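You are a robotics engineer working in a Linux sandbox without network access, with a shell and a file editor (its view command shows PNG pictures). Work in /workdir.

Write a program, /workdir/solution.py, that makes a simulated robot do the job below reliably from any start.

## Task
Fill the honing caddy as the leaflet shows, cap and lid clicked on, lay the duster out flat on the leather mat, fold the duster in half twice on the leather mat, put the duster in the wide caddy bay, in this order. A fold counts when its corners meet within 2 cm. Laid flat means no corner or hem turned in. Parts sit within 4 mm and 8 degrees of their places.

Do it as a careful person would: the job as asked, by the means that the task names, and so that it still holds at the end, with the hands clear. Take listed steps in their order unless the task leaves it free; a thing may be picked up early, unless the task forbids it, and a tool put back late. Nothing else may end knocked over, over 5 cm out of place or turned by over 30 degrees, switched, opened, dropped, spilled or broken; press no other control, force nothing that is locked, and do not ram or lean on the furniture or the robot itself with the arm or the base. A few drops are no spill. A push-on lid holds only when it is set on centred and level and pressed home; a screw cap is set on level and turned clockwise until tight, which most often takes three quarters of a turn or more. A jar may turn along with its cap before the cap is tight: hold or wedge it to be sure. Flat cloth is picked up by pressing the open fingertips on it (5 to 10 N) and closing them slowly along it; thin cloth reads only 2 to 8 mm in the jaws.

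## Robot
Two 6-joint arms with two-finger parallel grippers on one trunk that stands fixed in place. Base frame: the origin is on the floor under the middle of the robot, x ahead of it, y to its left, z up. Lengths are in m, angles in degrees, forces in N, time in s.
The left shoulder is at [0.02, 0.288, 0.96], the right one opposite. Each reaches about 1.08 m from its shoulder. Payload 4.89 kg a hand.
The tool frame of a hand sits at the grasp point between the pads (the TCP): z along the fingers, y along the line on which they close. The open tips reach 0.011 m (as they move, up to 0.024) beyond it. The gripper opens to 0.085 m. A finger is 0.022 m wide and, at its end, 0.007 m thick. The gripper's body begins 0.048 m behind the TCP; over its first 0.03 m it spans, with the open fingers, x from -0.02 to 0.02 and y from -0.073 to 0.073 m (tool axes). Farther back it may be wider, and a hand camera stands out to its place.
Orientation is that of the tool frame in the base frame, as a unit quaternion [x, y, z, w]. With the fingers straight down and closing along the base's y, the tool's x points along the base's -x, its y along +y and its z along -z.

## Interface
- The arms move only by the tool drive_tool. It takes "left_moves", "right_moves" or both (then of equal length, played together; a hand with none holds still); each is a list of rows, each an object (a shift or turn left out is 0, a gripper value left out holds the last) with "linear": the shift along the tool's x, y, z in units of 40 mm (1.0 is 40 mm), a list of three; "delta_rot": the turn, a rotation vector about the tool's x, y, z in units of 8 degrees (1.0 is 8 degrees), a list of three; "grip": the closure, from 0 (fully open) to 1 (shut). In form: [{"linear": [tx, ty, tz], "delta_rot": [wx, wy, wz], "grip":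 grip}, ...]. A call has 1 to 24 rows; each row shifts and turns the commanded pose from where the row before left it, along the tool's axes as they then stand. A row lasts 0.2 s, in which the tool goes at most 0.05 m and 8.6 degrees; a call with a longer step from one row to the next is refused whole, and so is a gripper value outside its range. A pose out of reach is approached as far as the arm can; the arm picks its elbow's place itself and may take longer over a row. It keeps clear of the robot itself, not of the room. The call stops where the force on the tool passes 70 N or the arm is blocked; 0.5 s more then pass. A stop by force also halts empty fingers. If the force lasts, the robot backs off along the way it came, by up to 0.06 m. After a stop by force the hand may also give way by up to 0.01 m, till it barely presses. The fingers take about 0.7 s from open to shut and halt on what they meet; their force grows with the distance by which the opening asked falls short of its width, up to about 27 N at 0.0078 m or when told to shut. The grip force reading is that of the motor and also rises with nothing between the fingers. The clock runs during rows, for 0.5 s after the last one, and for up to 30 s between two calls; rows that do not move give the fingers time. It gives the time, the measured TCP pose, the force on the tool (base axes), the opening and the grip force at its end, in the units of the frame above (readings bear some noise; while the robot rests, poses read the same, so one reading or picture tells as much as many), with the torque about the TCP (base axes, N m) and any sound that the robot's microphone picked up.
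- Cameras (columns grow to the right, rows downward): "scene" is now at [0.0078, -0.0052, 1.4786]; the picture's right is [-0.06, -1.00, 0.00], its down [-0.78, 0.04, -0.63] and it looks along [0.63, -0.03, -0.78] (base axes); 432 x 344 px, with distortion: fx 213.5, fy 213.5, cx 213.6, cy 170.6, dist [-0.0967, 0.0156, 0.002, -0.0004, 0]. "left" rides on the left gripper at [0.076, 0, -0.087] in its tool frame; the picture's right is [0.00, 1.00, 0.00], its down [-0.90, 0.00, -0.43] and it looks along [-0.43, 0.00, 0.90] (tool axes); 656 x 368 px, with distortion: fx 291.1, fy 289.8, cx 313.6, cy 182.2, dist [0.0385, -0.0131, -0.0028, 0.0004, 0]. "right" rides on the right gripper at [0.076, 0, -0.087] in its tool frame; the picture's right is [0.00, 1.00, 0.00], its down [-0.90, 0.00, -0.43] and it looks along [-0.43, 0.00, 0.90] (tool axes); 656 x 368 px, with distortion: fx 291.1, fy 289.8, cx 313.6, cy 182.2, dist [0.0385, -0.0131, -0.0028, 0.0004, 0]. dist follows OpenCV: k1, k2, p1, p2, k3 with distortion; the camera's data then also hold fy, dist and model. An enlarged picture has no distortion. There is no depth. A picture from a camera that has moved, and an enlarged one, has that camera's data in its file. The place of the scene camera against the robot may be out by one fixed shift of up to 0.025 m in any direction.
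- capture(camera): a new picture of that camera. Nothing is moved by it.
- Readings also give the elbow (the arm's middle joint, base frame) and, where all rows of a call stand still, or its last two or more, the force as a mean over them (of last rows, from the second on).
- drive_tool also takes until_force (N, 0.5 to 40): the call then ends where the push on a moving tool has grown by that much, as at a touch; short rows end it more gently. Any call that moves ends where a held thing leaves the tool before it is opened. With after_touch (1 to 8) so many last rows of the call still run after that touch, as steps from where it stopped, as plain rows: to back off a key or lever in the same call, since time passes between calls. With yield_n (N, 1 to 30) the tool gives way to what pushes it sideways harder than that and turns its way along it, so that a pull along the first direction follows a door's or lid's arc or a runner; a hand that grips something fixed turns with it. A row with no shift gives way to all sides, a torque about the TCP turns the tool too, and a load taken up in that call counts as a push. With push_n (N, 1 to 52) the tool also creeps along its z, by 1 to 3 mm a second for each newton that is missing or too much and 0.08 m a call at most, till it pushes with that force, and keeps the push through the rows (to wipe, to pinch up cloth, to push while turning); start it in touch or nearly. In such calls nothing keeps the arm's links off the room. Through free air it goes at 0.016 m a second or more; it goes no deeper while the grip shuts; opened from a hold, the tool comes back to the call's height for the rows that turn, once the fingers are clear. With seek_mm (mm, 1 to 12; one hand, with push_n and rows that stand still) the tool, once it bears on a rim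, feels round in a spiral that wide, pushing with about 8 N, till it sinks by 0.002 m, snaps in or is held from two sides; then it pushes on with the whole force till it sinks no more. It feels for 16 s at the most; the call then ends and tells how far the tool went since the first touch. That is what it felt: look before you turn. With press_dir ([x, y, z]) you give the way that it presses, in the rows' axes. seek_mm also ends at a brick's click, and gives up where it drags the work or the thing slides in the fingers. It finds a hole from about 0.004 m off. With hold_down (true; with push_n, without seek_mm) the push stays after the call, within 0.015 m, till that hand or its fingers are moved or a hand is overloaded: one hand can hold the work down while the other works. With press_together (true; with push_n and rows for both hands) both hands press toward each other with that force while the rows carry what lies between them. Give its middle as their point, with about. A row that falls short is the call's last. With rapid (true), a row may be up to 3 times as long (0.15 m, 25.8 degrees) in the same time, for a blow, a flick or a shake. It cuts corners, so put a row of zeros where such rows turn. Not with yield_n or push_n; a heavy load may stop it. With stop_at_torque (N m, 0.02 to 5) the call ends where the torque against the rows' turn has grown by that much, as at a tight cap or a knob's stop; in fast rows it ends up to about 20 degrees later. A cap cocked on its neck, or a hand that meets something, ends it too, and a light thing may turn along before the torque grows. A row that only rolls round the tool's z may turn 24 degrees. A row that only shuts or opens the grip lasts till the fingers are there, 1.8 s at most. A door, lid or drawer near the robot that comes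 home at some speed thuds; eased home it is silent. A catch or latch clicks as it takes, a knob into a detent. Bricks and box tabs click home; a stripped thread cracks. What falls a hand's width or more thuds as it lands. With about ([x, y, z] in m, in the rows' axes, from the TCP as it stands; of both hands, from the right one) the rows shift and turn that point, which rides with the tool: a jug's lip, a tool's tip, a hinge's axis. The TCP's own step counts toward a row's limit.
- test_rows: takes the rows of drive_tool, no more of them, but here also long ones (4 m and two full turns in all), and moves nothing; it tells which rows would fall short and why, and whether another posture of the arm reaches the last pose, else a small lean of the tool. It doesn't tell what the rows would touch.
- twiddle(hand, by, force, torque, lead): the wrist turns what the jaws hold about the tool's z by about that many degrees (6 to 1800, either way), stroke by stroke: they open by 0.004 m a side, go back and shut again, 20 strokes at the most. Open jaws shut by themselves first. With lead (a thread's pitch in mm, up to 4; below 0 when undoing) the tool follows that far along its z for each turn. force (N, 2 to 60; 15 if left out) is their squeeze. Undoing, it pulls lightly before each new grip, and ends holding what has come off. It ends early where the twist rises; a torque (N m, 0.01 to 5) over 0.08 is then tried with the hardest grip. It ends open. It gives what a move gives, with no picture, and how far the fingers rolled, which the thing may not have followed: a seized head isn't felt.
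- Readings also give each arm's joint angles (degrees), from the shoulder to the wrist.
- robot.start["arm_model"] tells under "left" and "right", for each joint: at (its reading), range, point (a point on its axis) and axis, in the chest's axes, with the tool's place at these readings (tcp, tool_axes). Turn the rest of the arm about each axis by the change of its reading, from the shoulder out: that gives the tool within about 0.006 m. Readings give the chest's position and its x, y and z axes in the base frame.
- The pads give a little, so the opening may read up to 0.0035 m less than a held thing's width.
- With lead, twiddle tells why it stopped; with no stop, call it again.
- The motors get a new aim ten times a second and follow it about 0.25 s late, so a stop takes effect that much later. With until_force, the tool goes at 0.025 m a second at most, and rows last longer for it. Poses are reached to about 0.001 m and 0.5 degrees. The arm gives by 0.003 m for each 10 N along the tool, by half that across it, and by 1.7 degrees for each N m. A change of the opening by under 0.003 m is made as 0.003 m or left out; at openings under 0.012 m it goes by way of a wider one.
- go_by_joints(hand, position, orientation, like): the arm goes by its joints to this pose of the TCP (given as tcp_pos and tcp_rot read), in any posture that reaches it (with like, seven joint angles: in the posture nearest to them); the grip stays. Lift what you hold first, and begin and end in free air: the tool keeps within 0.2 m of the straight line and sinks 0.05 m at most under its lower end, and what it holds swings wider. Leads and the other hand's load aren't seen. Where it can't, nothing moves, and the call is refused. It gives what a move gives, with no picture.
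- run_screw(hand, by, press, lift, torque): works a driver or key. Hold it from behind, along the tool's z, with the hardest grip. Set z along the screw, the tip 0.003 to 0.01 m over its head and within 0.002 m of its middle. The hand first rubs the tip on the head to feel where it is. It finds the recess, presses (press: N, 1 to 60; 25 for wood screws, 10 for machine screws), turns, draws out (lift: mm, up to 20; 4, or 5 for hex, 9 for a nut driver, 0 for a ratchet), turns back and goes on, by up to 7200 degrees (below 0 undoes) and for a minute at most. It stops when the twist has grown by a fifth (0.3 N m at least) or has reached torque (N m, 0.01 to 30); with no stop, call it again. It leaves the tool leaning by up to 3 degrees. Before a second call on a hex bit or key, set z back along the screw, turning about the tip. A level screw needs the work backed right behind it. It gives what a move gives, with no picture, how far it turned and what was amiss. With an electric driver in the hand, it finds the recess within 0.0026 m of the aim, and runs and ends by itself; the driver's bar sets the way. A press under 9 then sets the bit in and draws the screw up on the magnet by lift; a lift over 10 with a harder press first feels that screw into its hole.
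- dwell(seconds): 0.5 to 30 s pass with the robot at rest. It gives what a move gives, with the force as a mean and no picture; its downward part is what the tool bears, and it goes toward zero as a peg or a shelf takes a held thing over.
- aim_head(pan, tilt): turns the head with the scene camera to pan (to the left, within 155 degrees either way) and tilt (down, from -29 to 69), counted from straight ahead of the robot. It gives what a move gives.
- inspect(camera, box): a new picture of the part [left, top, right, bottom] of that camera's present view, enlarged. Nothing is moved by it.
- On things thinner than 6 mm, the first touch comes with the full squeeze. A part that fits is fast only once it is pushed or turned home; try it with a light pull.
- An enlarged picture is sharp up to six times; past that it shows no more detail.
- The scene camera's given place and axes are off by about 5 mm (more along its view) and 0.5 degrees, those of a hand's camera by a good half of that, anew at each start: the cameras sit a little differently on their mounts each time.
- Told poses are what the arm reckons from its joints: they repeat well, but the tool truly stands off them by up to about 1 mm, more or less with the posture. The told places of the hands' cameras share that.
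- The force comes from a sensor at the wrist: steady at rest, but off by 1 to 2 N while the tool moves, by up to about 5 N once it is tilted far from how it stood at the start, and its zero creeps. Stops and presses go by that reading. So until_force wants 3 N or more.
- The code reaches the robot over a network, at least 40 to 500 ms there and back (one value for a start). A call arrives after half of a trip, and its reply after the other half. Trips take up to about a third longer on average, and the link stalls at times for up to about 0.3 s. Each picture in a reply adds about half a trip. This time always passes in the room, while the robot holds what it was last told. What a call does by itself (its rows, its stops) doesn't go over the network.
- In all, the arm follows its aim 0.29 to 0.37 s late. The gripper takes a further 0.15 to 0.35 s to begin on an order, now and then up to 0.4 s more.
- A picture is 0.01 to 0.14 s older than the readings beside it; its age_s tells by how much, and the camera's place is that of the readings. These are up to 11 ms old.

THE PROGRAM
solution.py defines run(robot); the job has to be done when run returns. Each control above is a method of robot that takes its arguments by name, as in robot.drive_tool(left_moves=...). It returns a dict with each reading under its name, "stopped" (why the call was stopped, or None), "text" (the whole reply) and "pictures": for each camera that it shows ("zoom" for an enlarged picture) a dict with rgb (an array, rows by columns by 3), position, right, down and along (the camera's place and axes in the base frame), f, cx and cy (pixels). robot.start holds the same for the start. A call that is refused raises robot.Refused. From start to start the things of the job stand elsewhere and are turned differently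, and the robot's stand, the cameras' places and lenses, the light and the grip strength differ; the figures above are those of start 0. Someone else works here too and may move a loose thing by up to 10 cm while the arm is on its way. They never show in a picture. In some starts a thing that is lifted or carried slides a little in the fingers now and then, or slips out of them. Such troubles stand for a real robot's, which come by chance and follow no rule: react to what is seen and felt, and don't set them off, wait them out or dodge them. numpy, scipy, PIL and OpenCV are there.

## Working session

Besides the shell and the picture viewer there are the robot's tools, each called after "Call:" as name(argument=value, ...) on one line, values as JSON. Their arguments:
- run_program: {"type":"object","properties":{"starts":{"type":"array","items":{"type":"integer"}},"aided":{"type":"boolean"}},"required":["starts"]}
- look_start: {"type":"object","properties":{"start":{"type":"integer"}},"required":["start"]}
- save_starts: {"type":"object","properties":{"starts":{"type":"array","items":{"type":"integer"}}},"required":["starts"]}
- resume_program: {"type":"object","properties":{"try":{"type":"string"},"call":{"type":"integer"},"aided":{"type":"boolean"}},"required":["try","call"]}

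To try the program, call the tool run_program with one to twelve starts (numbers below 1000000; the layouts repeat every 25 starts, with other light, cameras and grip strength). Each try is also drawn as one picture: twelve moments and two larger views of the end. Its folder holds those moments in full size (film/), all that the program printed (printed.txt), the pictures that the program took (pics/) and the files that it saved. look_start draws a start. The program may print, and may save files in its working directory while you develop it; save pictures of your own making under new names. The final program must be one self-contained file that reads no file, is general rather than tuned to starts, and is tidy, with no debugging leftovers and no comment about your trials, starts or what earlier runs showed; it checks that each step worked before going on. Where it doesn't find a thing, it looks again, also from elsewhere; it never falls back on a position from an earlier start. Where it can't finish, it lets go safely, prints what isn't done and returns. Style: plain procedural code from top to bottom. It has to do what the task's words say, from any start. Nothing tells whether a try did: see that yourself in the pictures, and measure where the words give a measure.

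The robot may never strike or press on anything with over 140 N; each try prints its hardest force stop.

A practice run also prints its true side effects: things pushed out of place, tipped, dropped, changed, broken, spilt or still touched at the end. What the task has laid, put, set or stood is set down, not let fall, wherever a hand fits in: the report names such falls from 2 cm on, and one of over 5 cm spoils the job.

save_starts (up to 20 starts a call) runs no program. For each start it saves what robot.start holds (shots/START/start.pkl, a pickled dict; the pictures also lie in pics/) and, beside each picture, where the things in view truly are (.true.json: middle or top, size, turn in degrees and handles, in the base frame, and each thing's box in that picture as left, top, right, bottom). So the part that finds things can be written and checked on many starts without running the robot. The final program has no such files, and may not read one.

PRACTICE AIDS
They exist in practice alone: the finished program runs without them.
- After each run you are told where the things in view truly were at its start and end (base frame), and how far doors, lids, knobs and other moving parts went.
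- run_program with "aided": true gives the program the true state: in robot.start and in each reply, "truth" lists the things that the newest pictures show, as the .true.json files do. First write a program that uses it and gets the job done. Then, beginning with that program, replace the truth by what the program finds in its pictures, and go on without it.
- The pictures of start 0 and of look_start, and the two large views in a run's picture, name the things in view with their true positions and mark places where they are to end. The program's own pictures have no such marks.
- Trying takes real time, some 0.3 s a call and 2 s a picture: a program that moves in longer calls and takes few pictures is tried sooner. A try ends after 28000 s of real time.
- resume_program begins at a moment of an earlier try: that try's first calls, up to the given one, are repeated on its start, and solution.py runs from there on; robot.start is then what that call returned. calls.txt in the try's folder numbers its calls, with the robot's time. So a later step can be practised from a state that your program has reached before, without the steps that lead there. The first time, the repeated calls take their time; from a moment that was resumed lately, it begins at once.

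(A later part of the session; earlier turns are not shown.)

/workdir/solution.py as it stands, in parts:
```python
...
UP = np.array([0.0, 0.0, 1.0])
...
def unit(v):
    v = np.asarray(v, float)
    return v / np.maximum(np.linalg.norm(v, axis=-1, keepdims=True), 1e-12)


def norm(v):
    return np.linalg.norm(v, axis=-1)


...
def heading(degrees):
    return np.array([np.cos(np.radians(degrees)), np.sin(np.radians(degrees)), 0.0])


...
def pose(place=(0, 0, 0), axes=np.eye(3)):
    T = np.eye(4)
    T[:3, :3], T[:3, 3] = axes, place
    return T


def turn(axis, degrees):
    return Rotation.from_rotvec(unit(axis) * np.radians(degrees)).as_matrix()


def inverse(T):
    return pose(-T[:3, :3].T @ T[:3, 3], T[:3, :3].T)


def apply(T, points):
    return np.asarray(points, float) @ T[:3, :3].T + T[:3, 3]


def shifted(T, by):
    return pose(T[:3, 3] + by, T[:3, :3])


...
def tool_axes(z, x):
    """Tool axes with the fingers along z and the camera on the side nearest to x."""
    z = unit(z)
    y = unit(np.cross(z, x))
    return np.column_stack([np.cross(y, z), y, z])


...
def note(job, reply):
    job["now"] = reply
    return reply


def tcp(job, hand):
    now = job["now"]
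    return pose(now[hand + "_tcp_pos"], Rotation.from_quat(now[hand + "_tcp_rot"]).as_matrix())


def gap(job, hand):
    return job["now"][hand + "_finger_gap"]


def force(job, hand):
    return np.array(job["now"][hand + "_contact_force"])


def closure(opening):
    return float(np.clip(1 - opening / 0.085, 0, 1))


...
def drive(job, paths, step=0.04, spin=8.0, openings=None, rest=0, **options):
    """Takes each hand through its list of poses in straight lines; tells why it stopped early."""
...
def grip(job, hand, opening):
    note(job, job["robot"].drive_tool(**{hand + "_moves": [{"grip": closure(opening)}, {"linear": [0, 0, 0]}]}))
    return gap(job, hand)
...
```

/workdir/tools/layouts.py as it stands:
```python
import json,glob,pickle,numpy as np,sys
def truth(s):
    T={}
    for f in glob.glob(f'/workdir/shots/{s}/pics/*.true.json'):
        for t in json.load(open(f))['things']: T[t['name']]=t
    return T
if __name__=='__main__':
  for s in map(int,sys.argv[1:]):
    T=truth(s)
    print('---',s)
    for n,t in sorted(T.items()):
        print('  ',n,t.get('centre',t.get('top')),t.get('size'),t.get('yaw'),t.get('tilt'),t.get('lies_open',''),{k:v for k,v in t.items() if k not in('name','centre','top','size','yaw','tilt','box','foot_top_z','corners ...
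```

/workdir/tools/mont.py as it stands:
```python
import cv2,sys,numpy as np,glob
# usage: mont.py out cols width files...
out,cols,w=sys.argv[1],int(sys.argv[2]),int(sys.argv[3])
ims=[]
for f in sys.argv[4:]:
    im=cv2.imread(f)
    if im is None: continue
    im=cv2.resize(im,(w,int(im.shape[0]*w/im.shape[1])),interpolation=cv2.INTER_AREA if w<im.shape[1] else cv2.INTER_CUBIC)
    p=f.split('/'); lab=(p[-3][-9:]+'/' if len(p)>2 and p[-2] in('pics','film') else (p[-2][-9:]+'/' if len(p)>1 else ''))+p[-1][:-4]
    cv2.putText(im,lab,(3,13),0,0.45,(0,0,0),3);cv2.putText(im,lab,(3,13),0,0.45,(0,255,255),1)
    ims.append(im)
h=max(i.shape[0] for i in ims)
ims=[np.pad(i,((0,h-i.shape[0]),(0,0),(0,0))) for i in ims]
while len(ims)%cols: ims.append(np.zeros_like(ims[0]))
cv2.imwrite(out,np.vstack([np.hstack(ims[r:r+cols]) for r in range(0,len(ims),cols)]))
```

View /workdir/pics/m1.png

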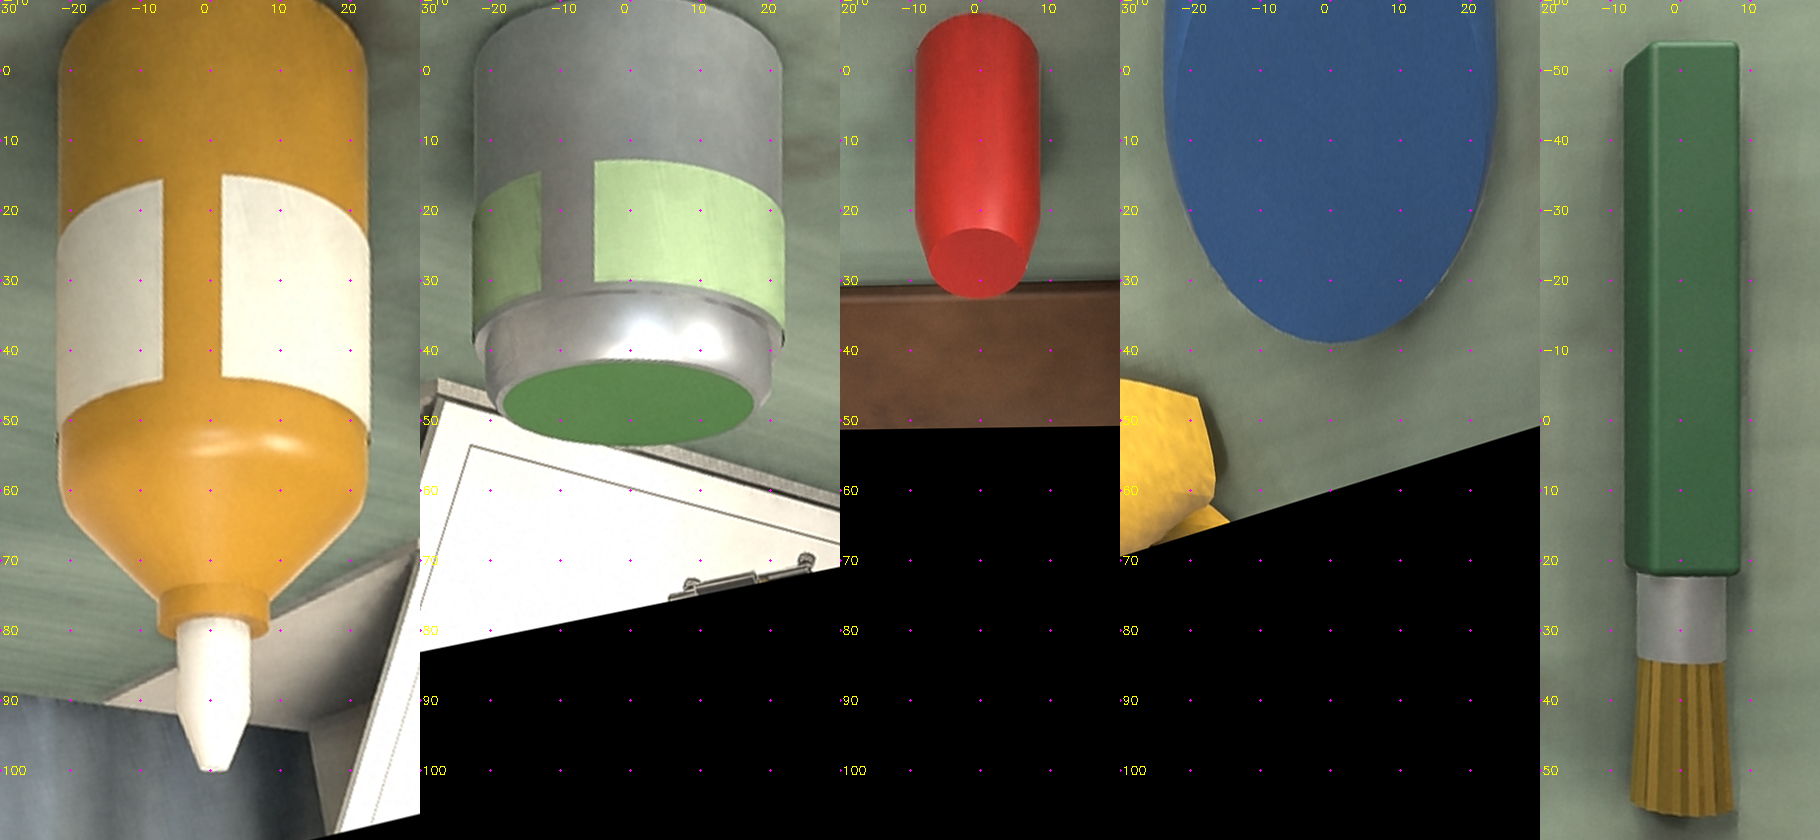

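```bash
cd /workdir
cat > src/c_cam.py <<'E'


# ---------------------------------------------------------------- cameras

CAMERA_MOUNT = pose([0.0762, 0, -0.0866], np.array([[0, 1, 0], [-0.9028, 0, -0.43], [-0.43, 0, 0.9028]]).T)


def told_camera_pose(picture):
    axes = np.column_stack([picture["right"], picture["down"], picture["along"]])
    return pose(picture["position"], Rotation.from_matrix(axes).as_matrix())


def project(view, points):
    q = apply(inverse(view["pose"]), points)
    return q[..., :2] / np.maximum(q[..., 2:], 1e-3) * view["f"] + view["centre"]


def rays(view, pixels):
    flat = (np.asarray(pixels, float) - view["centre"]) / view["f"]
    return unit(np.concatenate([flat, np.ones_like(flat[..., :1])], -1)) @ view["pose"][:3, :3].T


def on_level(view, pixels, height):
    eye, way = view["pose"][:3, 3], rays(view, pixels)
    return eye + way * (height - eye[2]) / np.minimum(way[..., 2:], -1e-3)


def look(job, camera, points=None, margin=1.1):
    """An undistorted picture, enlarged to just hold the given points."""
    lens = job["robot"].start["pictures"][camera]
    size = np.array(lens["rgb"].shape[1::-1])
    middle, half = size / 2, size / 2
    if points is not None:
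        told = job["head"] if camera == "scene" else tcp(job, camera) @ CAMERA_MOUNT
        whole = {"pose": told @ job["mount error"][camera], "f": lens["f"], "centre": (lens["cx"], lens["cy"])}
        pixels = np.clip(project(whole, points), 0, size)
        half = half * np.clip(margin * np.max(np.ptp(pixels, axis=0) / size), 1 / 6, 1)
        middle = np.clip((pixels.min(0) + pixels.max(0)) / 2, half, size - half)
    box = np.round([*(middle - half), *(middle + half)]).astype(int).tolist()
    picture = job["robot"].inspect(camera=camera, box=box)["pictures"]["zoom"]
    told = told_camera_pose(picture)
    return {"camera": camera, "rgb": picture["rgb"], "f": picture["f"], "centre": np.array([picture["cx"], picture["cy"]]),
            "told": told, "pose": told @ job["mount error"][camera],
            "hands": {hand: (tcp(job, hand), gap(job, hand)) for hand in ("left", "right")}}
E
cat > dev/hook.py <<'E'


# ---- development hooks
import pickle, time, sys
LOG = []
class Spy:
    def __init__(self, robot):
        self.r = robot; self.start = robot.start; self.Refused = robot.Refused; self.truth = {}; self.n = 0; self.see(robot.start)
        if len(self.start.get('pictures') or {}) < 3:
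            self.start = dict(robot.dwell(seconds=0.5)); self.start['pictures'] = {c: robot.capture(camera=c)['pictures'][c] for c in ('scene', 'left', 'right')}
    def see(self, reply):
        for t in reply.get('truth') or []: self.truth[t['name']] = t
    def __getattr__(self, name):
        def call(**k):
            self.n += 1
            r = getattr(self.r, name)(**k); self.see(r)
            extra = [l for l in r['text'].split('\n') if not l.startswith(('time', 'left_', 'right_', 'chest', 'head', 'left joints', 'right joints', 'taken')) and 'times; it has' not in l]
            if extra: print('   #%d t=%s %s' % (self.n, r.get('time'), ' | '.join(extra)[:300]))
            return r
        return call
_look = look
def look(job, camera, points=None, margin=1.1):
    v = _look(job, camera, points, margin)
    r = job['robot']; v['n'] = r.n
    with open('views.pkl', 'ab') as f:
        pickle.dump(dict({k: x for k, x in v.items() if k in ('camera', 'f', 'centre', 'told', 'pose', 'hands', 'n')}, truth=dict(r.truth), by=[sys._getframe(k).f_code.co_name for k in (1, 2)]), f)
    return v
E
cat > dev/cloth1.py <<'E'
def run(robot):
    robot=Spy(robot)
    job={'robot':robot,'now':robot.start,'mount error':{c:np.eye(4) for c in('left','right','scene')},'head':told_camera_pose(robot.start['pictures']['scene'])}
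    np.set_printoptions(suppress=True,precision=4,linewidth=160)
    M=pose(robot.truth['leather mat']['top'],turn(UP,-45))
    def box(c,r): return np.array(c)+r*np.array(list(itertools.product((-1,1),repeat=3)))
    def pinch(h,p,x,op=0.03):
        T=pose([p[0],p[1],0.80],tool_axes(-UP,x))
        drive(job,{h:[shifted(T,0.1*UP),T]},openings={h:op},rest=1)
        look(job,h,box([p[0],p[1],0.75],0.04))
        drive(job,{h:[shifted(T,-0.045*UP)]},step=0.003,until_force=4)
        print('touch',tcp(job,h)[:3,3],force(job,h))
        rows=[{'grip':closure(o)} for o in np.linspace(op,0,6)]+[{'linear':[0,0,0]}]*2
        note(job,robot.drive_tool(**{h+'_moves':rows},push_n=7))
        print('closed',tcp(job,h)[:3,3],force(job,h),gap(job,h),job['now']['time'])
        look(job,h,box([p[0],p[1],0.75],0.04))
        drive(job,{h:[T]},step=0.02)
        print('lifted',force(job,h),gap(job,h))
    pinch('right',[0.462,0.038],heading(-80))
    look(job,'scene',box([0.45,0,0.8],0.12))
    drive(job,{'right':[pose([0.52,0.03,0.80],tcp(job,'right')[:3,:3])]})
    look(job,'scene',box([0.45,0,0.8],0.12))
    d=robot.truth['duster']; print(d)
    a=np.array(min(d['own_corners'],key=lambda c:c[0]))
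    pinch('left',a+[0.005,0,0],heading(-70))
    look(job,'scene',box([0.45,0,0.8],0.12))
    L,R=tcp(job,'left'),tcp(job,'right')
    drive(job,{'left':[shifted(L,0.25*UP)],'right':[shifted(R,0.25*UP)]},step=0.025,rest=3)
    look(job,'scene',box([0.45,0,0.9],0.15)); print(robot.truth['duster'])
    e=unit((R-L)[:3,3])
    for k in range(9):
        L,R=tcp(job,'left'),tcp(job,'right')
        drive(job,{'left':[L],'right':[shifted(R,0.01*e)]},rest=3)
        print(norm((tcp(job,'left')-tcp(job,'right'))[:3,3]),force(job,'left'),force(job,'right'),gap(job,'left'),gap(job,'right'))
        if abs(force(job,'right')@e)>4: break
    look(job,'scene',box([0.45,0,0.9],0.15)); print(robot.truth['duster'])
    look(job,'left');look(job,'right')
E
cat src/[abc]_*.py dev/hook.py dev/cloth1.py > solution.py
```

```text
(no output)
```

Call:
run_program(starts=[0], aided=true)

```text
start 0: the program ran to its end; ended at 43 s after 35 calls; force stops 0; side effects: none; picture: runs/008_start0/film.png
truly, at the start (base frame, m): honing caddy middle [0.845, -0.231, 0.755], turned -42.0 degrees; coarse bench stone middle [0.736, -0.326, 0.761], turned -47.0 degrees; coarse slip stone middle [0.796, -0.433, 0.746], turned 0.0 degrees; medium bench stone middle [0.613, -0.2, 0.761], turned -38.0 degrees; medium slip stone middle [0.698, -0.377, 0.746], turned -135.0 degrees; fine bench stone middle [0.939, -0.603, 0.761], turned -161.0 degrees; fine slip stone middle [0.623, -0.312, 0.746], turned -135.0 degrees; brass wire brush middle [0.87, -0.542, 0.746], turned -129.0 degrees; honing oil bottle middle [1.028, -0.412, 0.79], turned 98.0 degrees; polishing paste pot middle [1.102, -0.459, 0.764], turned 71.0 degrees; nozzle cap middle [0.577, -0.114, 0.754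], turned -62.0 degrees; paste pot lid middle [0.487, -0.163, 0.746], turned 53.0 degrees; duster middle [0.421, -0.048, 0.754], its own corners [[0.529, -0.089, 0.749], [0.482, -0.117, 0.744], [0.306, -0.001, 0.741], [0.477, 0.046, 0.741]], 41% lying open; leather mat top [0.651, 0.092, 0.743], turned -45.0 degrees; wide caddy bay top [0.79, -0.182, 0.748], turned -42.0 degrees
truly, at the end (base frame, m): honing caddy middle [0.845, -0.231, 0.755], turned -42.0 degrees; coarse bench stone middle [0.736, -0.326, 0.761], turned -47.0 degrees; coarse slip stone middle [0.796, -0.433, 0.746], turned 0.0 degrees; medium bench stone middle [0.613, -0.2, 0.761], turned -38.0 degrees; medium slip stone middle [0.698, -0.377, 0.746], turned -135.0 degrees; fine bench stone middle [0.939, -0.603, 0.761], turned -161.0 degrees; fine slip stone middle [0.623, -0.312, 0.746], turned -135.0 degrees; brass wire brush middle [0.87, -0.542, 0.746], turned -129.0 degrees; honing oil bottle middle [1.028, -0.412, 0.79], turned 98.0 degrees; nozzle cap middle [0.577, -0.114, 0.754], turned -62.0 degrees; paste pot lid middle [0.487, -0.163, 0.746], turned 53.0 degrees; duster middle [0.421, -0.048, 0.754], its own corners [[0.529, -0.089, 0.749], [0.482, -0.117, 0.744], [0.306, -0.001, 0.741], [0.475, 0.047, 0.741]], 41% lying open; leather mat top [0.651, 0.092, 0.743], turned -45.0 degrees; wide caddy bay top [0.79, -0.182, 0.748], turned -42.0 degrees
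as the arm can: row 1 (row 1: the arm would meet the other arm; short by 0.003 m and 1.0 degrees)
   #13 t=17.8 left hand out of reach, approached as far as the arm can: row 1 (row 1: the arm would meet the other arm; short by 0.003 m and 1.0 degrees)
   #14 t=18.8 left hand out of reach, approached as far as the arm can: row 1 (row 1: the arm would meet the other arm; short by 0.003 m and 1.0 degrees)
   #15 t=20.7 left hand out of reach, approached as far as the arm can: row 6 (row 6: the arm would meet the other arm; short by 0.003 m and 1.0 degrees)
   #16 t=21.6 left hand out of reach, approached as far as the arm can: row 1 (row 1: the arm would meet the other arm; short by 0.003 m and 1.0 degrees)
   #17 t=22.6 left hand out of reach, approached as far as the arm can: row 1 (row 1: the arm would meet the other arm; short by 0.003 m and 1.0 degrees)
touch [0.5657 0.0916 1.0118] [ 1.2 -0.8 -0.1]
   #18 t=23.5 left hand out of reach, approached as far as the arm can: row 1 (row 1: the arm would meet the robot's body; short by 0.0 m and 0.0 degrees)
closed [0.5657 0.0916 1.0118] [ 1.4 -0.6  0.1] 0.0296 23.5
   #20 t=24.6 left hand out of reach, approached as far as the arm can: row 1 (row 1: the arm would meet the other arm; short by 0.019 m and 5.0 degrees)
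lifted [ 1.  -0.5  0.1] 0.0296
{'name': 'duster', 'centre': [0.421, -0.048, 0.754], 'corners': [[0.287, -0.02, 0.748], [0.398, -0.095, 0.749], [0.529, -0.089, 0.749], [0.475, 0.047, 0.741]], 'top_z': 0.788, 'own_corners': [[0.529, -0.089, 0.749], [0.482, -0.117, 0.744], [0.306, -0.001, 0.741], [0.475, 0.047, 0.741]], 'lies_open': 0.41}
0.23614076310539864 [ 0.7  0.2 -0.1] [-0.3  0.2  0.2] 0.0296 0.0
0.24638484125448956 [ 0.5  0.  -0.6] [0.  0.  0.8] 0.0296 0.0
0.25564477307388855 [ 0.5  0.4 -0.2] [-0.5 -0.2  0.5] 0.0296 0.0
0.2661125325872496 [ 0.5  0.2 -0.4] [-0.1 -0.3  0.1] 0.0296 0.0
0.2760952915208806 [ 0.5  0.  -0.5] [-0.7  0.4  0.5] 0.0296 0.0
0.2860597664824608 [ 0.7  0.1 -0.4] [-0.1  0.   0. ] 0.0296 0.0
0.29585905428091935 [ 0.6  0.3 -0.4] [ 0.1 -0.1  0.5] 0.0296 0.0
0.30603022726521634 [ 0.5  0.1 -0.4] [0.  0.2 0.2] 0.0296 0.0
0.31596395364028473 [ 0.6  0.1 -0.5] [0.1 0.  0.5] 0.0296 0.0
{'name': 'duster', 'centre': [0.421, -0.048, 0.754], 'corners': [[0.287, -0.02, 0.748], [0.398, -0.095, 0.749], [0.529, -0.089, 0.749], [0.475, 0.047, 0.741]], 'top_z': 0.788, 'own_corners': [[0.529, -0.089, 0.749], [0.482, -0.117, 0.744], [0.306, -0.001, 0.741], [0.475, 0.047, 0.741]], 'lies_open': 0.41}
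```

```bash
cd /workdir; R=$(ls -d runs/* | tail -1); python3 tools/mont.py pics/m1.png 4 480 $R/pics/*zoom.png
```

```text
(no output)
```

View /workdir/pics/m1.png

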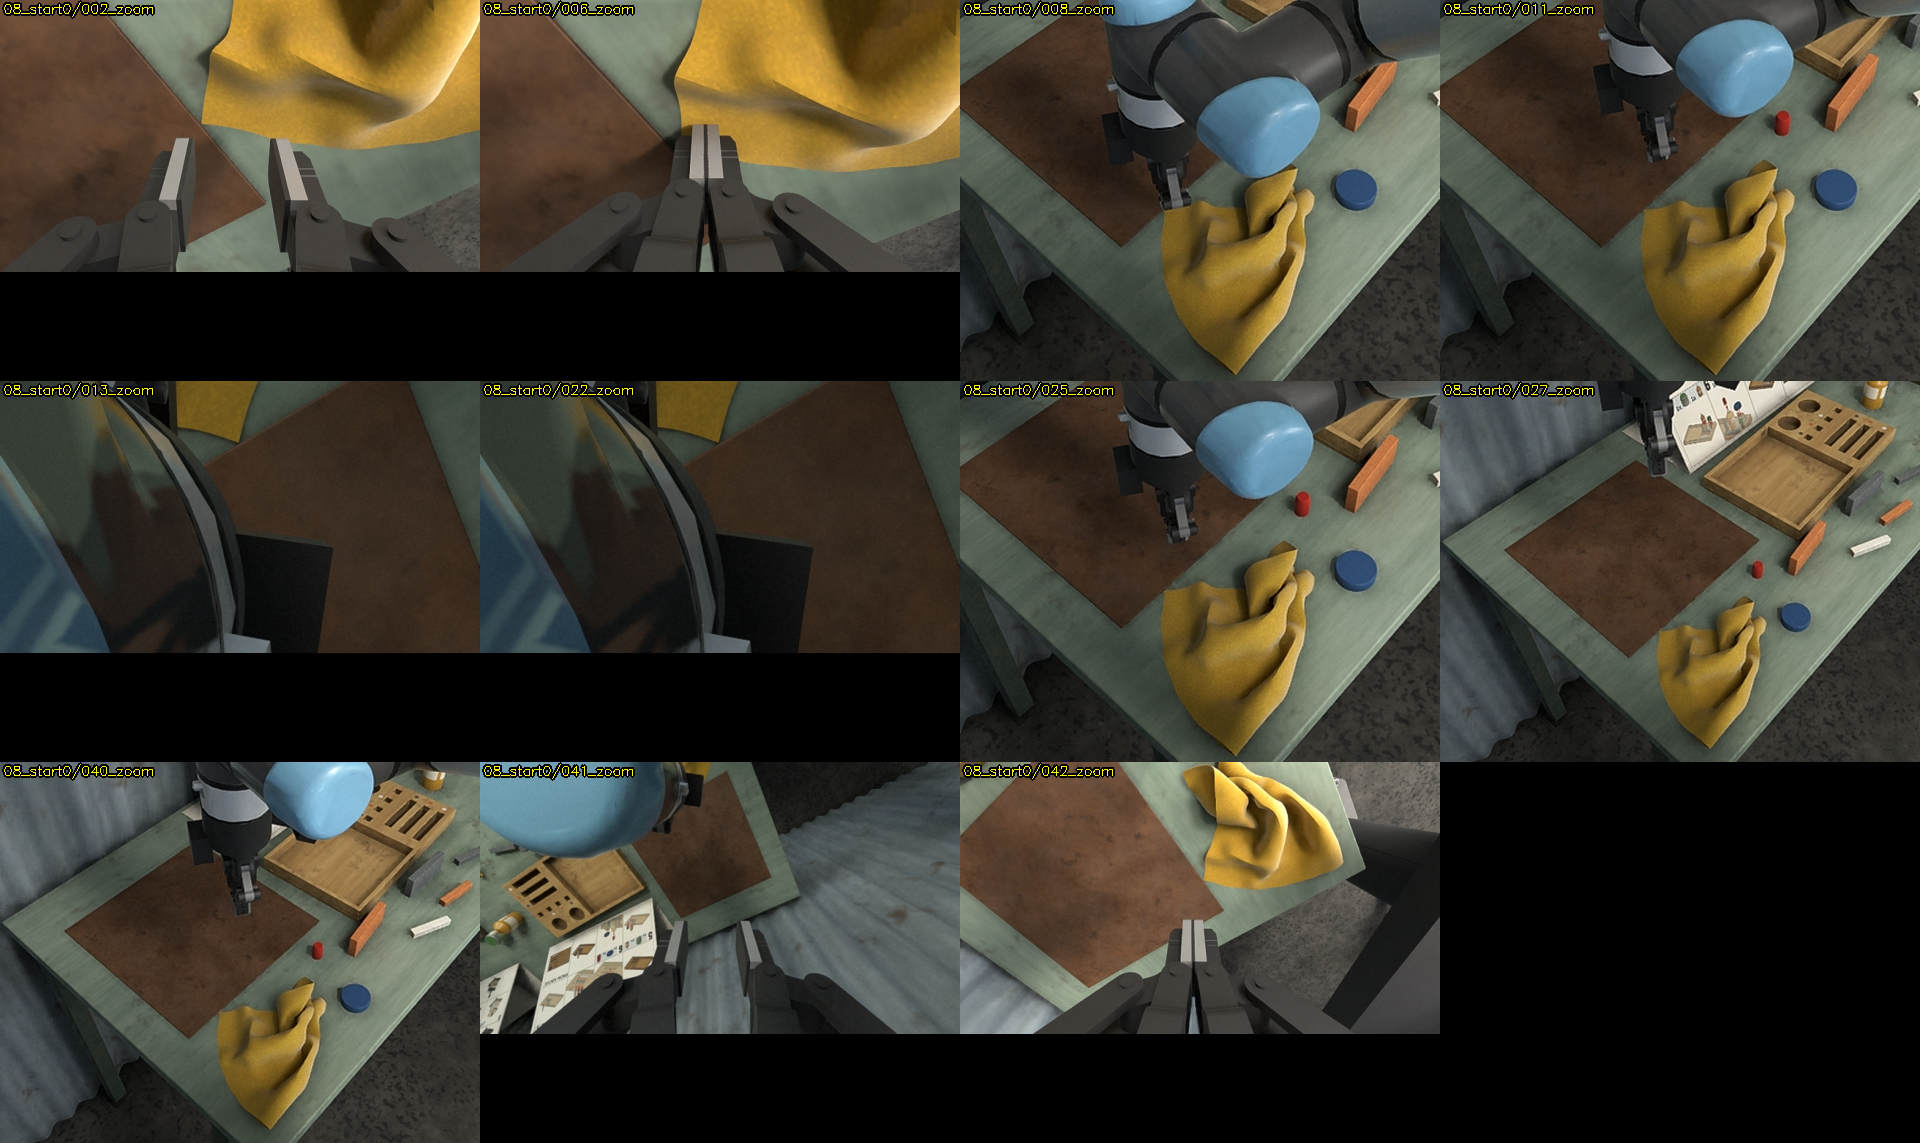

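```bash
cd /workdir && head -5 runs/008_start0/printed.txt | cut -c1-300; cat > dev/cloth1.py <<'E'
def run(robot):
    robot=Spy(robot)
    job={'robot':robot,'now':robot.start,'mount error':{c:np.eye(4) for c in('left','right','scene')},'head':told_camera_pose(robot.start['pictures']['scene'])}
    np.set_printoptions(suppress=True,precision=4,linewidth=160)
    M=pose(robot.truth['leather mat']['top'],turn(UP,-45))
    def box(c,r): return np.array(c)+r*np.array(list(itertools.product((-1,1),repeat=3)))
    def state(): d=robot.truth['duster']; print('  cloth',apply(inverse(M),d['own_corners']).round(3).tolist(),d['lies_open'],d['top_z'],round(time.time()-t0),job['now']['time'])
    def pinch(h,p,x,op=0.03):
        T=pose([p[0],p[1],0.80],tool_axes(-UP,x))
        drive(job,{h:[shifted(T,0.1*UP),T]},openings={h:op},rest=1)
        look(job,h,box([p[0],p[1],0.75],0.04))
        drive(job,{h:[shifted(T,-0.045*UP)]},step=0.003,until_force=4)
        print('touch',tcp(job,h)[:3,3],force(job,h))
        rows=[{'grip':closure(o)} for o in np.linspace(op,0,6)]+[{'linear':[0,0,0]}]*2
        note(job,robot.drive_tool(**{h+'_moves':rows},push_n=7))
        print('closed',tcp(job,h)[:3,3],force(job,h),gap(job,h),job['now']['time'])
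        look(job,h,box([p[0],p[1],0.75],0.04))
        drive(job,{h:[T]},step=0.02)
        print('lifted',force(job,h),gap(job,h)); state()
    t0=time.time()
    drive(job,{'left':[pose([0.35,0.38,1.03],tool_axes(-UP,[-1,0,0]))]})
    pinch('right',[0.303,-0.018],heading(-100))
    R=tcp(job,'right')
    drive(job,{'right':[pose([0.42,0.0,1.13],R[:3,:3]),pose(apply(M,[0,-0.05,0.4]),R[:3,:3])]},step=0.03,rest=5); state()
    look(job,'scene',box(apply(M,[0,-0.05,0.2]),np.array([0.1,0.1,0.2])))
    drive(job,{'left':[pose([0.42,0.27,0.93],tool_axes([0.5,-0.5,-0.5],-UP))]},rest=2)
    look(job,'left')
    drive(job,{'right':[pose(apply(M,[0,-0.05,0.4]),turn(UP,-90)@R[:3,:3])]},rest=5)
    look(job,'left');look(job,'scene',box(apply(M,[0,-0.05,0.2]),np.array([0.1,0.1,0.2]))); state()
    drive(job,{'left':[pose([0.35,0.38,1.03],tool_axes(-UP,[-1,0,0]))]})
    R=tcp(job,'right')
    drive(job,{'right':[pose(apply(M,p),R[:3,:3]) for p in([0.1,0.1,0.4],[0.1,0.1,0.3],[-0.04,-0.04,0.1],[-0.12,-0.12,0.03])]},step=0.025)
    grip(job,'right',0.04)
    drive(job,{'right':[pose(apply(M,[-0.12,-0.12,0.1]),R[:3,:3]),pose(apply(M,[-0.01,-0.02,0.25]),tool_axes([-0.43,0,-0.9],[-1,0,0]))]},rest=2)
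    look(job,'right',box(M[:3,3],np.array([0.17,0.17,0]))); state()
E
cat src/[abc]_*.py dev/hook.py dev/cloth1.py > solution.py
```

```text
   #3 t=7.7 stopped in row 14 (right hand): the force on the tool changed by as much as was asked; the commanded pose now lies on the row's line, as far along as the tool got
touch [0.4616 0.0384 0.7661] [-0.8 -0.1  0.7]
closed [0.4617 0.0386 0.7648] [-1.1 -1.4  7.9] 0.0 11.0
lifted [ 0.   0.  -0.2] 0.0
{'name': 'duster', 'centre': [0.421, -0.048, 0.754], 'corners': [[0.287, -0.02, 0.748], [0.398, -0.095, 0.749], [0.529, -0.089, 0.749], [0.475, 0.047, 0.741]], 'top_z': 0.788, 'own_corners': [[0.529, -0.089, 0.749], [0.482, -0.117, 0.744], [0.306, -0.001, 0.741], [0.475, 0.047, 0.741]], 'lies_open':
```

Call:
run_program(starts=[0], aided=true)

```text
start 0: the program ran to its end; ended at 41 s after 20 calls; force stops 0; side effects: none; picture: runs/009_start0/film.png
truly, at the start (base frame, m): honing caddy middle [0.845, -0.231, 0.755], turned -42.0 degrees; coarse bench stone middle [0.736, -0.326, 0.761], turned -47.0 degrees; coarse slip stone middle [0.796, -0.433, 0.746], turned 0.0 degrees; medium bench stone middle [0.613, -0.2, 0.761], turned -38.0 degrees; medium slip stone middle [0.698, -0.377, 0.746], turned -135.0 degrees; fine bench stone middle [0.939, -0.603, 0.761], turned -161.0 degrees; fine slip stone middle [0.623, -0.312, 0.746], turned -135.0 degrees; brass wire brush middle [0.87, -0.542, 0.746], turned -129.0 degrees; honing oil bottle middle [1.028, -0.412, 0.79], turned 98.0 degrees; polishing paste pot middle [1.102, -0.459, 0.764], turned 71.0 degrees; nozzle cap middle [0.577, -0.114, 0.754], turned -62.0 degrees; paste pot lid middle [0.487, -0.163, 0.746], turned 53.0 degrees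; duster middle [0.421, -0.048, 0.754], its own corners [[0.529, -0.089, 0.749], [0.482, -0.117, 0.744], [0.306, -0.001, 0.741], [0.477, 0.046, 0.741]], 41% lying open; leather mat top [0.651, 0.092, 0.743], turned -45.0 degrees; wide caddy bay top [0.79, -0.182, 0.748], turned -42.0 degrees
truly, at the end (base frame, m): honing caddy middle [0.845, -0.231, 0.755], turned -42.0 degrees; coarse bench stone middle [0.736, -0.326, 0.761], turned -47.0 degrees; medium bench stone middle [0.613, -0.2, 0.761], turned -38.0 degrees; medium slip stone middle [0.698, -0.377, 0.746], turned -135.0 degrees; fine slip stone middle [0.623, -0.312, 0.746], turned -135.0 degrees; honing oil bottle middle [1.028, -0.412, 0.79], turned 98.0 degrees; nozzle cap middle [0.577, -0.114, 0.754], turned -62.0 degrees; paste pot lid middle [0.487, -0.163, 0.746], turned 53.0 degrees; duster middle [0.417, -0.046, 0.753], its own corners [[0.526, -0.088, 0.753], [0.481, -0.117, 0.746], [0.302, 0.002, 0.741], [0.471, 0.051, 0.741]], 42% lying open; leather mat top [0.651, 0.092, 0.743], turned -45.0 degrees; wide caddy bay top [0.79, -0.182, 0.748], turned -42.0 degrees
   #4 t=10.4 stopped in row 15 (right hand): the force on the tool changed by as much as was asked; the commanded pose now lies on the row's line, as far along as the tool got
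touch [ 0.3025 -0.0179  0.7648] [-0.2 -0.3  1.8]
closed [ 0.3029 -0.0177  0.7652] [ 0.2 -0.2  3.6] 0.0 15.0
lifted [-0.1  0.1 -0.6] 0.0
  cloth [[0.039, -0.216, 0.01], [0.028, -0.268, 0.003], [-0.183, -0.31, -0.002], [-0.098, -0.156, -0.002]] 0.42 0.787 34 16.3
  cloth [[0.039, -0.216, 0.01], [0.028, -0.268, 0.003], [-0.183, -0.31, -0.002], [-0.098, -0.156, -0.002]] 0.42 0.787 39 21.8
   #10 t=24.3 left hand out of reach, approached as far as the arm can: row 8 (row 8: the arm would meet the robot's body; short by 0.015 m and 6.0 degrees)
  cloth [[0.039, -0.216, 0.01], [0.028, -0.268, 0.003], [-0.183, -0.31, -0.002], [-0.098, -0.156, -0.002]] 0.42 0.787 50 28.7
   #16 t=32.9 right hand out of reach, approached as far as the arm can: row 5 (row 5: joint 3 at its end (1 is at the shoulder); short by 0.023 m and 0.0 degrees)
  cloth [[0.039, -0.216, 0.01], [0.028, -0.268, 0.003], [-0.183, -0.31, -0.002], [-0.098, -0.156, -0.002]] 0.42 0.787 63 40.4
```

```bash
cd /workdir; R=$(ls -d runs/* | tail -1); python3 tools/mont.py pics/m1.png 4 480 $R/pics/*zoom.png
```

```text
(no output)
```

View /workdir/pics/m1.png

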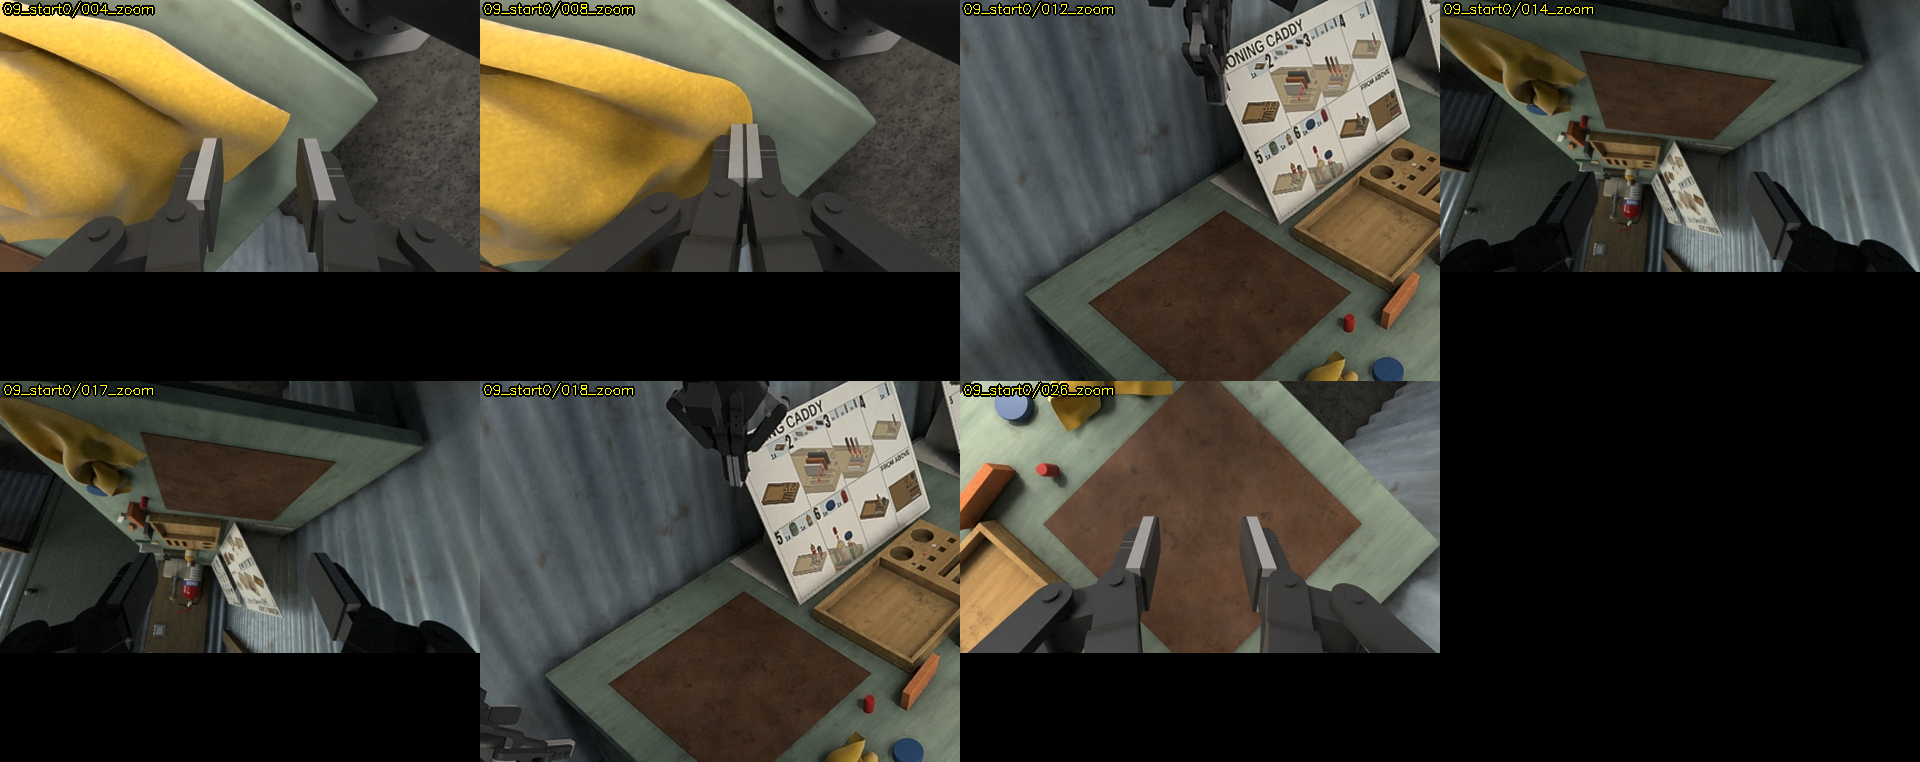

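```bash
cd /workdir && cat > dev/clothlib.py <<'E'
def box(c,r): return np.array(c)+r*np.array(list(itertools.product((-1,1),repeat=3)))
def setup(robot):
    global M,t0
    robot=Spy(robot); t0=time.time()
    job={'robot':robot,'now':robot.start,'mount error':{c:np.eye(4) for c in('left','right','scene')},'head':told_camera_pose(robot.start['pictures']['scene'])}
    np.set_printoptions(suppress=True,precision=4,linewidth=160)
    M=pose(robot.truth['leather mat']['top'],turn(UP,-45))
    return job,robot
def corners(job): return np.array(job['robot'].truth['duster']['own_corners'])
def state(job): d=job['robot'].truth['duster']; print('  cloth',(apply(inverse(M),d['own_corners'])*1000).round().astype(int).tolist(),d['lies_open'],d['top_z'],'#',job['robot'].n,round(time.time()-t0),job['now']['time'])
def pinch(job,h,p,x,op=0.03,push=8,pics=True,n=8):
    T=pose([p[0],p[1],0.80],tool_axes(-UP,x))
    drive(job,{h:[shifted(T,0.04*UP),shifted(T,-0.02*UP)]},openings={h:op},rest=1)
    if pics: look(job,h,box([p[0],p[1],0.75],0.035))
    tip=0.011+np.sqrt(0.0571**2-(op/2-0.0054)**2)-0.0434
    drive(job,{h:[pose([p[0],p[1],0.745+tip],T[:3,:3])]},step=0.01)
    rows=[{'linear':[0,0,0]}]*6+[{'grip':closure(o)} for o in np.linspace(op,0,n)[1:]]+[{'linear':[0,0,0]}]*2
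    note(job,job['robot'].drive_tool(**{h+'_moves':rows},push_n=push))
    s='closed %s %s %s'%(tcp(job,h)[2,3],force(job,h),gap(job,h))
    if pics: look(job,h,box([p[0],p[1],0.75],0.035))
    drive(job,{h:[T]},step=0.02)
    print(op,s,'lifted',gap(job,h)); state(job)
    return gap(job,h)>0.0003
E
cat > dev/cloth1.py <<'E'
def run(robot):
    job,robot=setup(robot)
    drive(job,{'left':[pose([0.35,0.38,1.03],tool_axes(-UP,[-1,0,0]))]})
    for p,x,op in (([0.305,-0.018],-100,0.055),([0.32,-0.02],-180,0.06),([0.34,-0.02],-100,0.07)):
        if pinch(job,'right',p,heading(x),op): break
    R=tcp(job,'right')
    drive(job,{'right':[pose([0.42,0.0,1.13],R[:3,:3]),pose(apply(M,[0,-0.1,0.4]),R[:3,:3])]},step=0.03,rest=5); state(job)
    look(job,'scene',box(apply(M,[0,-0.1,0.2]),np.array([0.1,0.1,0.2])))
    drive(job,{'right':[pose(apply(M,[0,-0.1,0.4]),turn(UP,-90)@R[:3,:3])]},rest=5)
    look(job,'scene',box(apply(M,[0,-0.1,0.2]),np.array([0.1,0.1,0.2]))); state(job)
    R=tcp(job,'right')
    drive(job,{'right':[pose(apply(M,p),R[:3,:3]) for p in([0.1,0.06,0.37],[0.1,0.1,0.3],[-0.04,-0.04,0.1],[-0.12,-0.12,0.03])]},step=0.025)
    grip(job,'right',0.04)
    drive(job,{'right':[pose(apply(M,[-0.12,-0.12,0.1]),R[:3,:3]),pose(apply(M,[-0.07,-0.07,0.25]),tool_axes([-0.43,0,-0.9],[-1,0,0]))]},rest=2,openings={'right':0.085})
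    look(job,'right',box(M[:3,3],np.array([0.17,0.17,0]))); state(job)
E
cat src/[abc]_*.py dev/hook.py dev/clothlib.py dev/cloth1.py > solution.py
```

```text
(no output)
```

Call:
run_program(starts=[0], aided=true)

```text
start 0: the program ran to its end; ended at 38 s after 16 calls; force stops 0; side effects: none; picture: runs/010_start0/film.png
truly, at the start (base frame, m): honing caddy middle [0.845, -0.231, 0.755], turned -42.0 degrees; coarse bench stone middle [0.736, -0.326, 0.761], turned -47.0 degrees; coarse slip stone middle [0.796, -0.433, 0.746], turned 0.0 degrees; medium bench stone middle [0.613, -0.2, 0.761], turned -38.0 degrees; medium slip stone middle [0.698, -0.377, 0.746], turned -135.0 degrees; fine bench stone middle [0.939, -0.603, 0.761], turned -161.0 degrees; fine slip stone middle [0.623, -0.312, 0.746], turned -135.0 degrees; brass wire brush middle [0.87, -0.542, 0.746], turned -129.0 degrees; honing oil bottle middle [1.028, -0.412, 0.79], turned 98.0 degrees; polishing paste pot middle [1.102, -0.459, 0.764], turned 71.0 degrees; nozzle cap middle [0.577, -0.114, 0.754], turned -62.0 degrees; paste pot lid middle [0.487, -0.163, 0.746], turned 53.0 degrees; duster middle [0.421, -0.048, 0.754], its own corners [[0.529, -0.089, 0.749], [0.482, -0.117, 0.744], [0.306, -0.001, 0.741], [0.477, 0.046, 0.741]], 41% lying open; leather mat top [0.651, 0.092, 0.743], turned -45.0 degrees; wide caddy bay top [0.79, -0.182, 0.748], turned -42.0 degrees
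truly, at the end (base frame, m): honing caddy middle [0.845, -0.231, 0.755], turned -42.0 degrees; coarse bench stone middle [0.736, -0.326, 0.761], turned -47.0 degrees; medium bench stone middle [0.613, -0.2, 0.761], turned -38.0 degrees; medium slip stone middle [0.698, -0.377, 0.746], turned -135.0 degrees; fine slip stone middle [0.623, -0.312, 0.746], turned -135.0 degrees; honing oil bottle middle [1.028, -0.412, 0.79], turned 98.0 degrees; polishing paste pot middle [1.102, -0.459, 0.764], turned 71.0 degrees; nozzle cap middle [0.577, -0.114, 0.754], turned -62.0 degrees; paste pot lid middle [0.487, -0.163, 0.746], turned 53.0 degrees; duster middle [0.635, 0.036, 0.759], its own corners [[0.662, 0.069, 0.756], [0.562, 0.088, 0.756], [0.708, -0.015, 0.756], [0.616, 0.026, 0.745]], 24% lying open; leather mat top [0.651, 0.092, 0.743], turned -45.0 degrees; wide caddy bay top [0.79, -0.182, 0.748], turned -42.0 degrees
0.055 closed 0.7652 [ 0.  -0.2  3.1] 0.0027 lifted 0.0027
  cloth [[37, -229, 20], [20, -279, 1], [-177, -308, 29], [-116, -158, -2]] 0.39 0.794 # 7 40 18.3
  cloth [[-17, -105, 101], [24, -150, 174], [-11, -85, 376], [40, -65, 223]] 0.13 1.141 # 8 57 23.6
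  cloth [[2, -73, 99], [-57, -112, 174], [15, -90, 371], [30, -135, 220]] 0.13 1.142 # 11 72 28.0
   #12 t=30.3 right hand out of reach, approached as far as the arm can: row 7 (row 7: joint 3 at its end (1 is at the shoulder); short by 0.007 m and 0.0 degrees)
  cloth [[24, -8, 13], [-60, -66, 13], [116, -35, 13], [22, -71, 2]] 0.24 0.79 # 16 97 37.5
```

```bash
cd /workdir; R=$(ls -d runs/* | tail -1); python3 tools/mont.py pics/m1.png 4 480 $R/pics/*zoom.png
```

```text
(no output)
```

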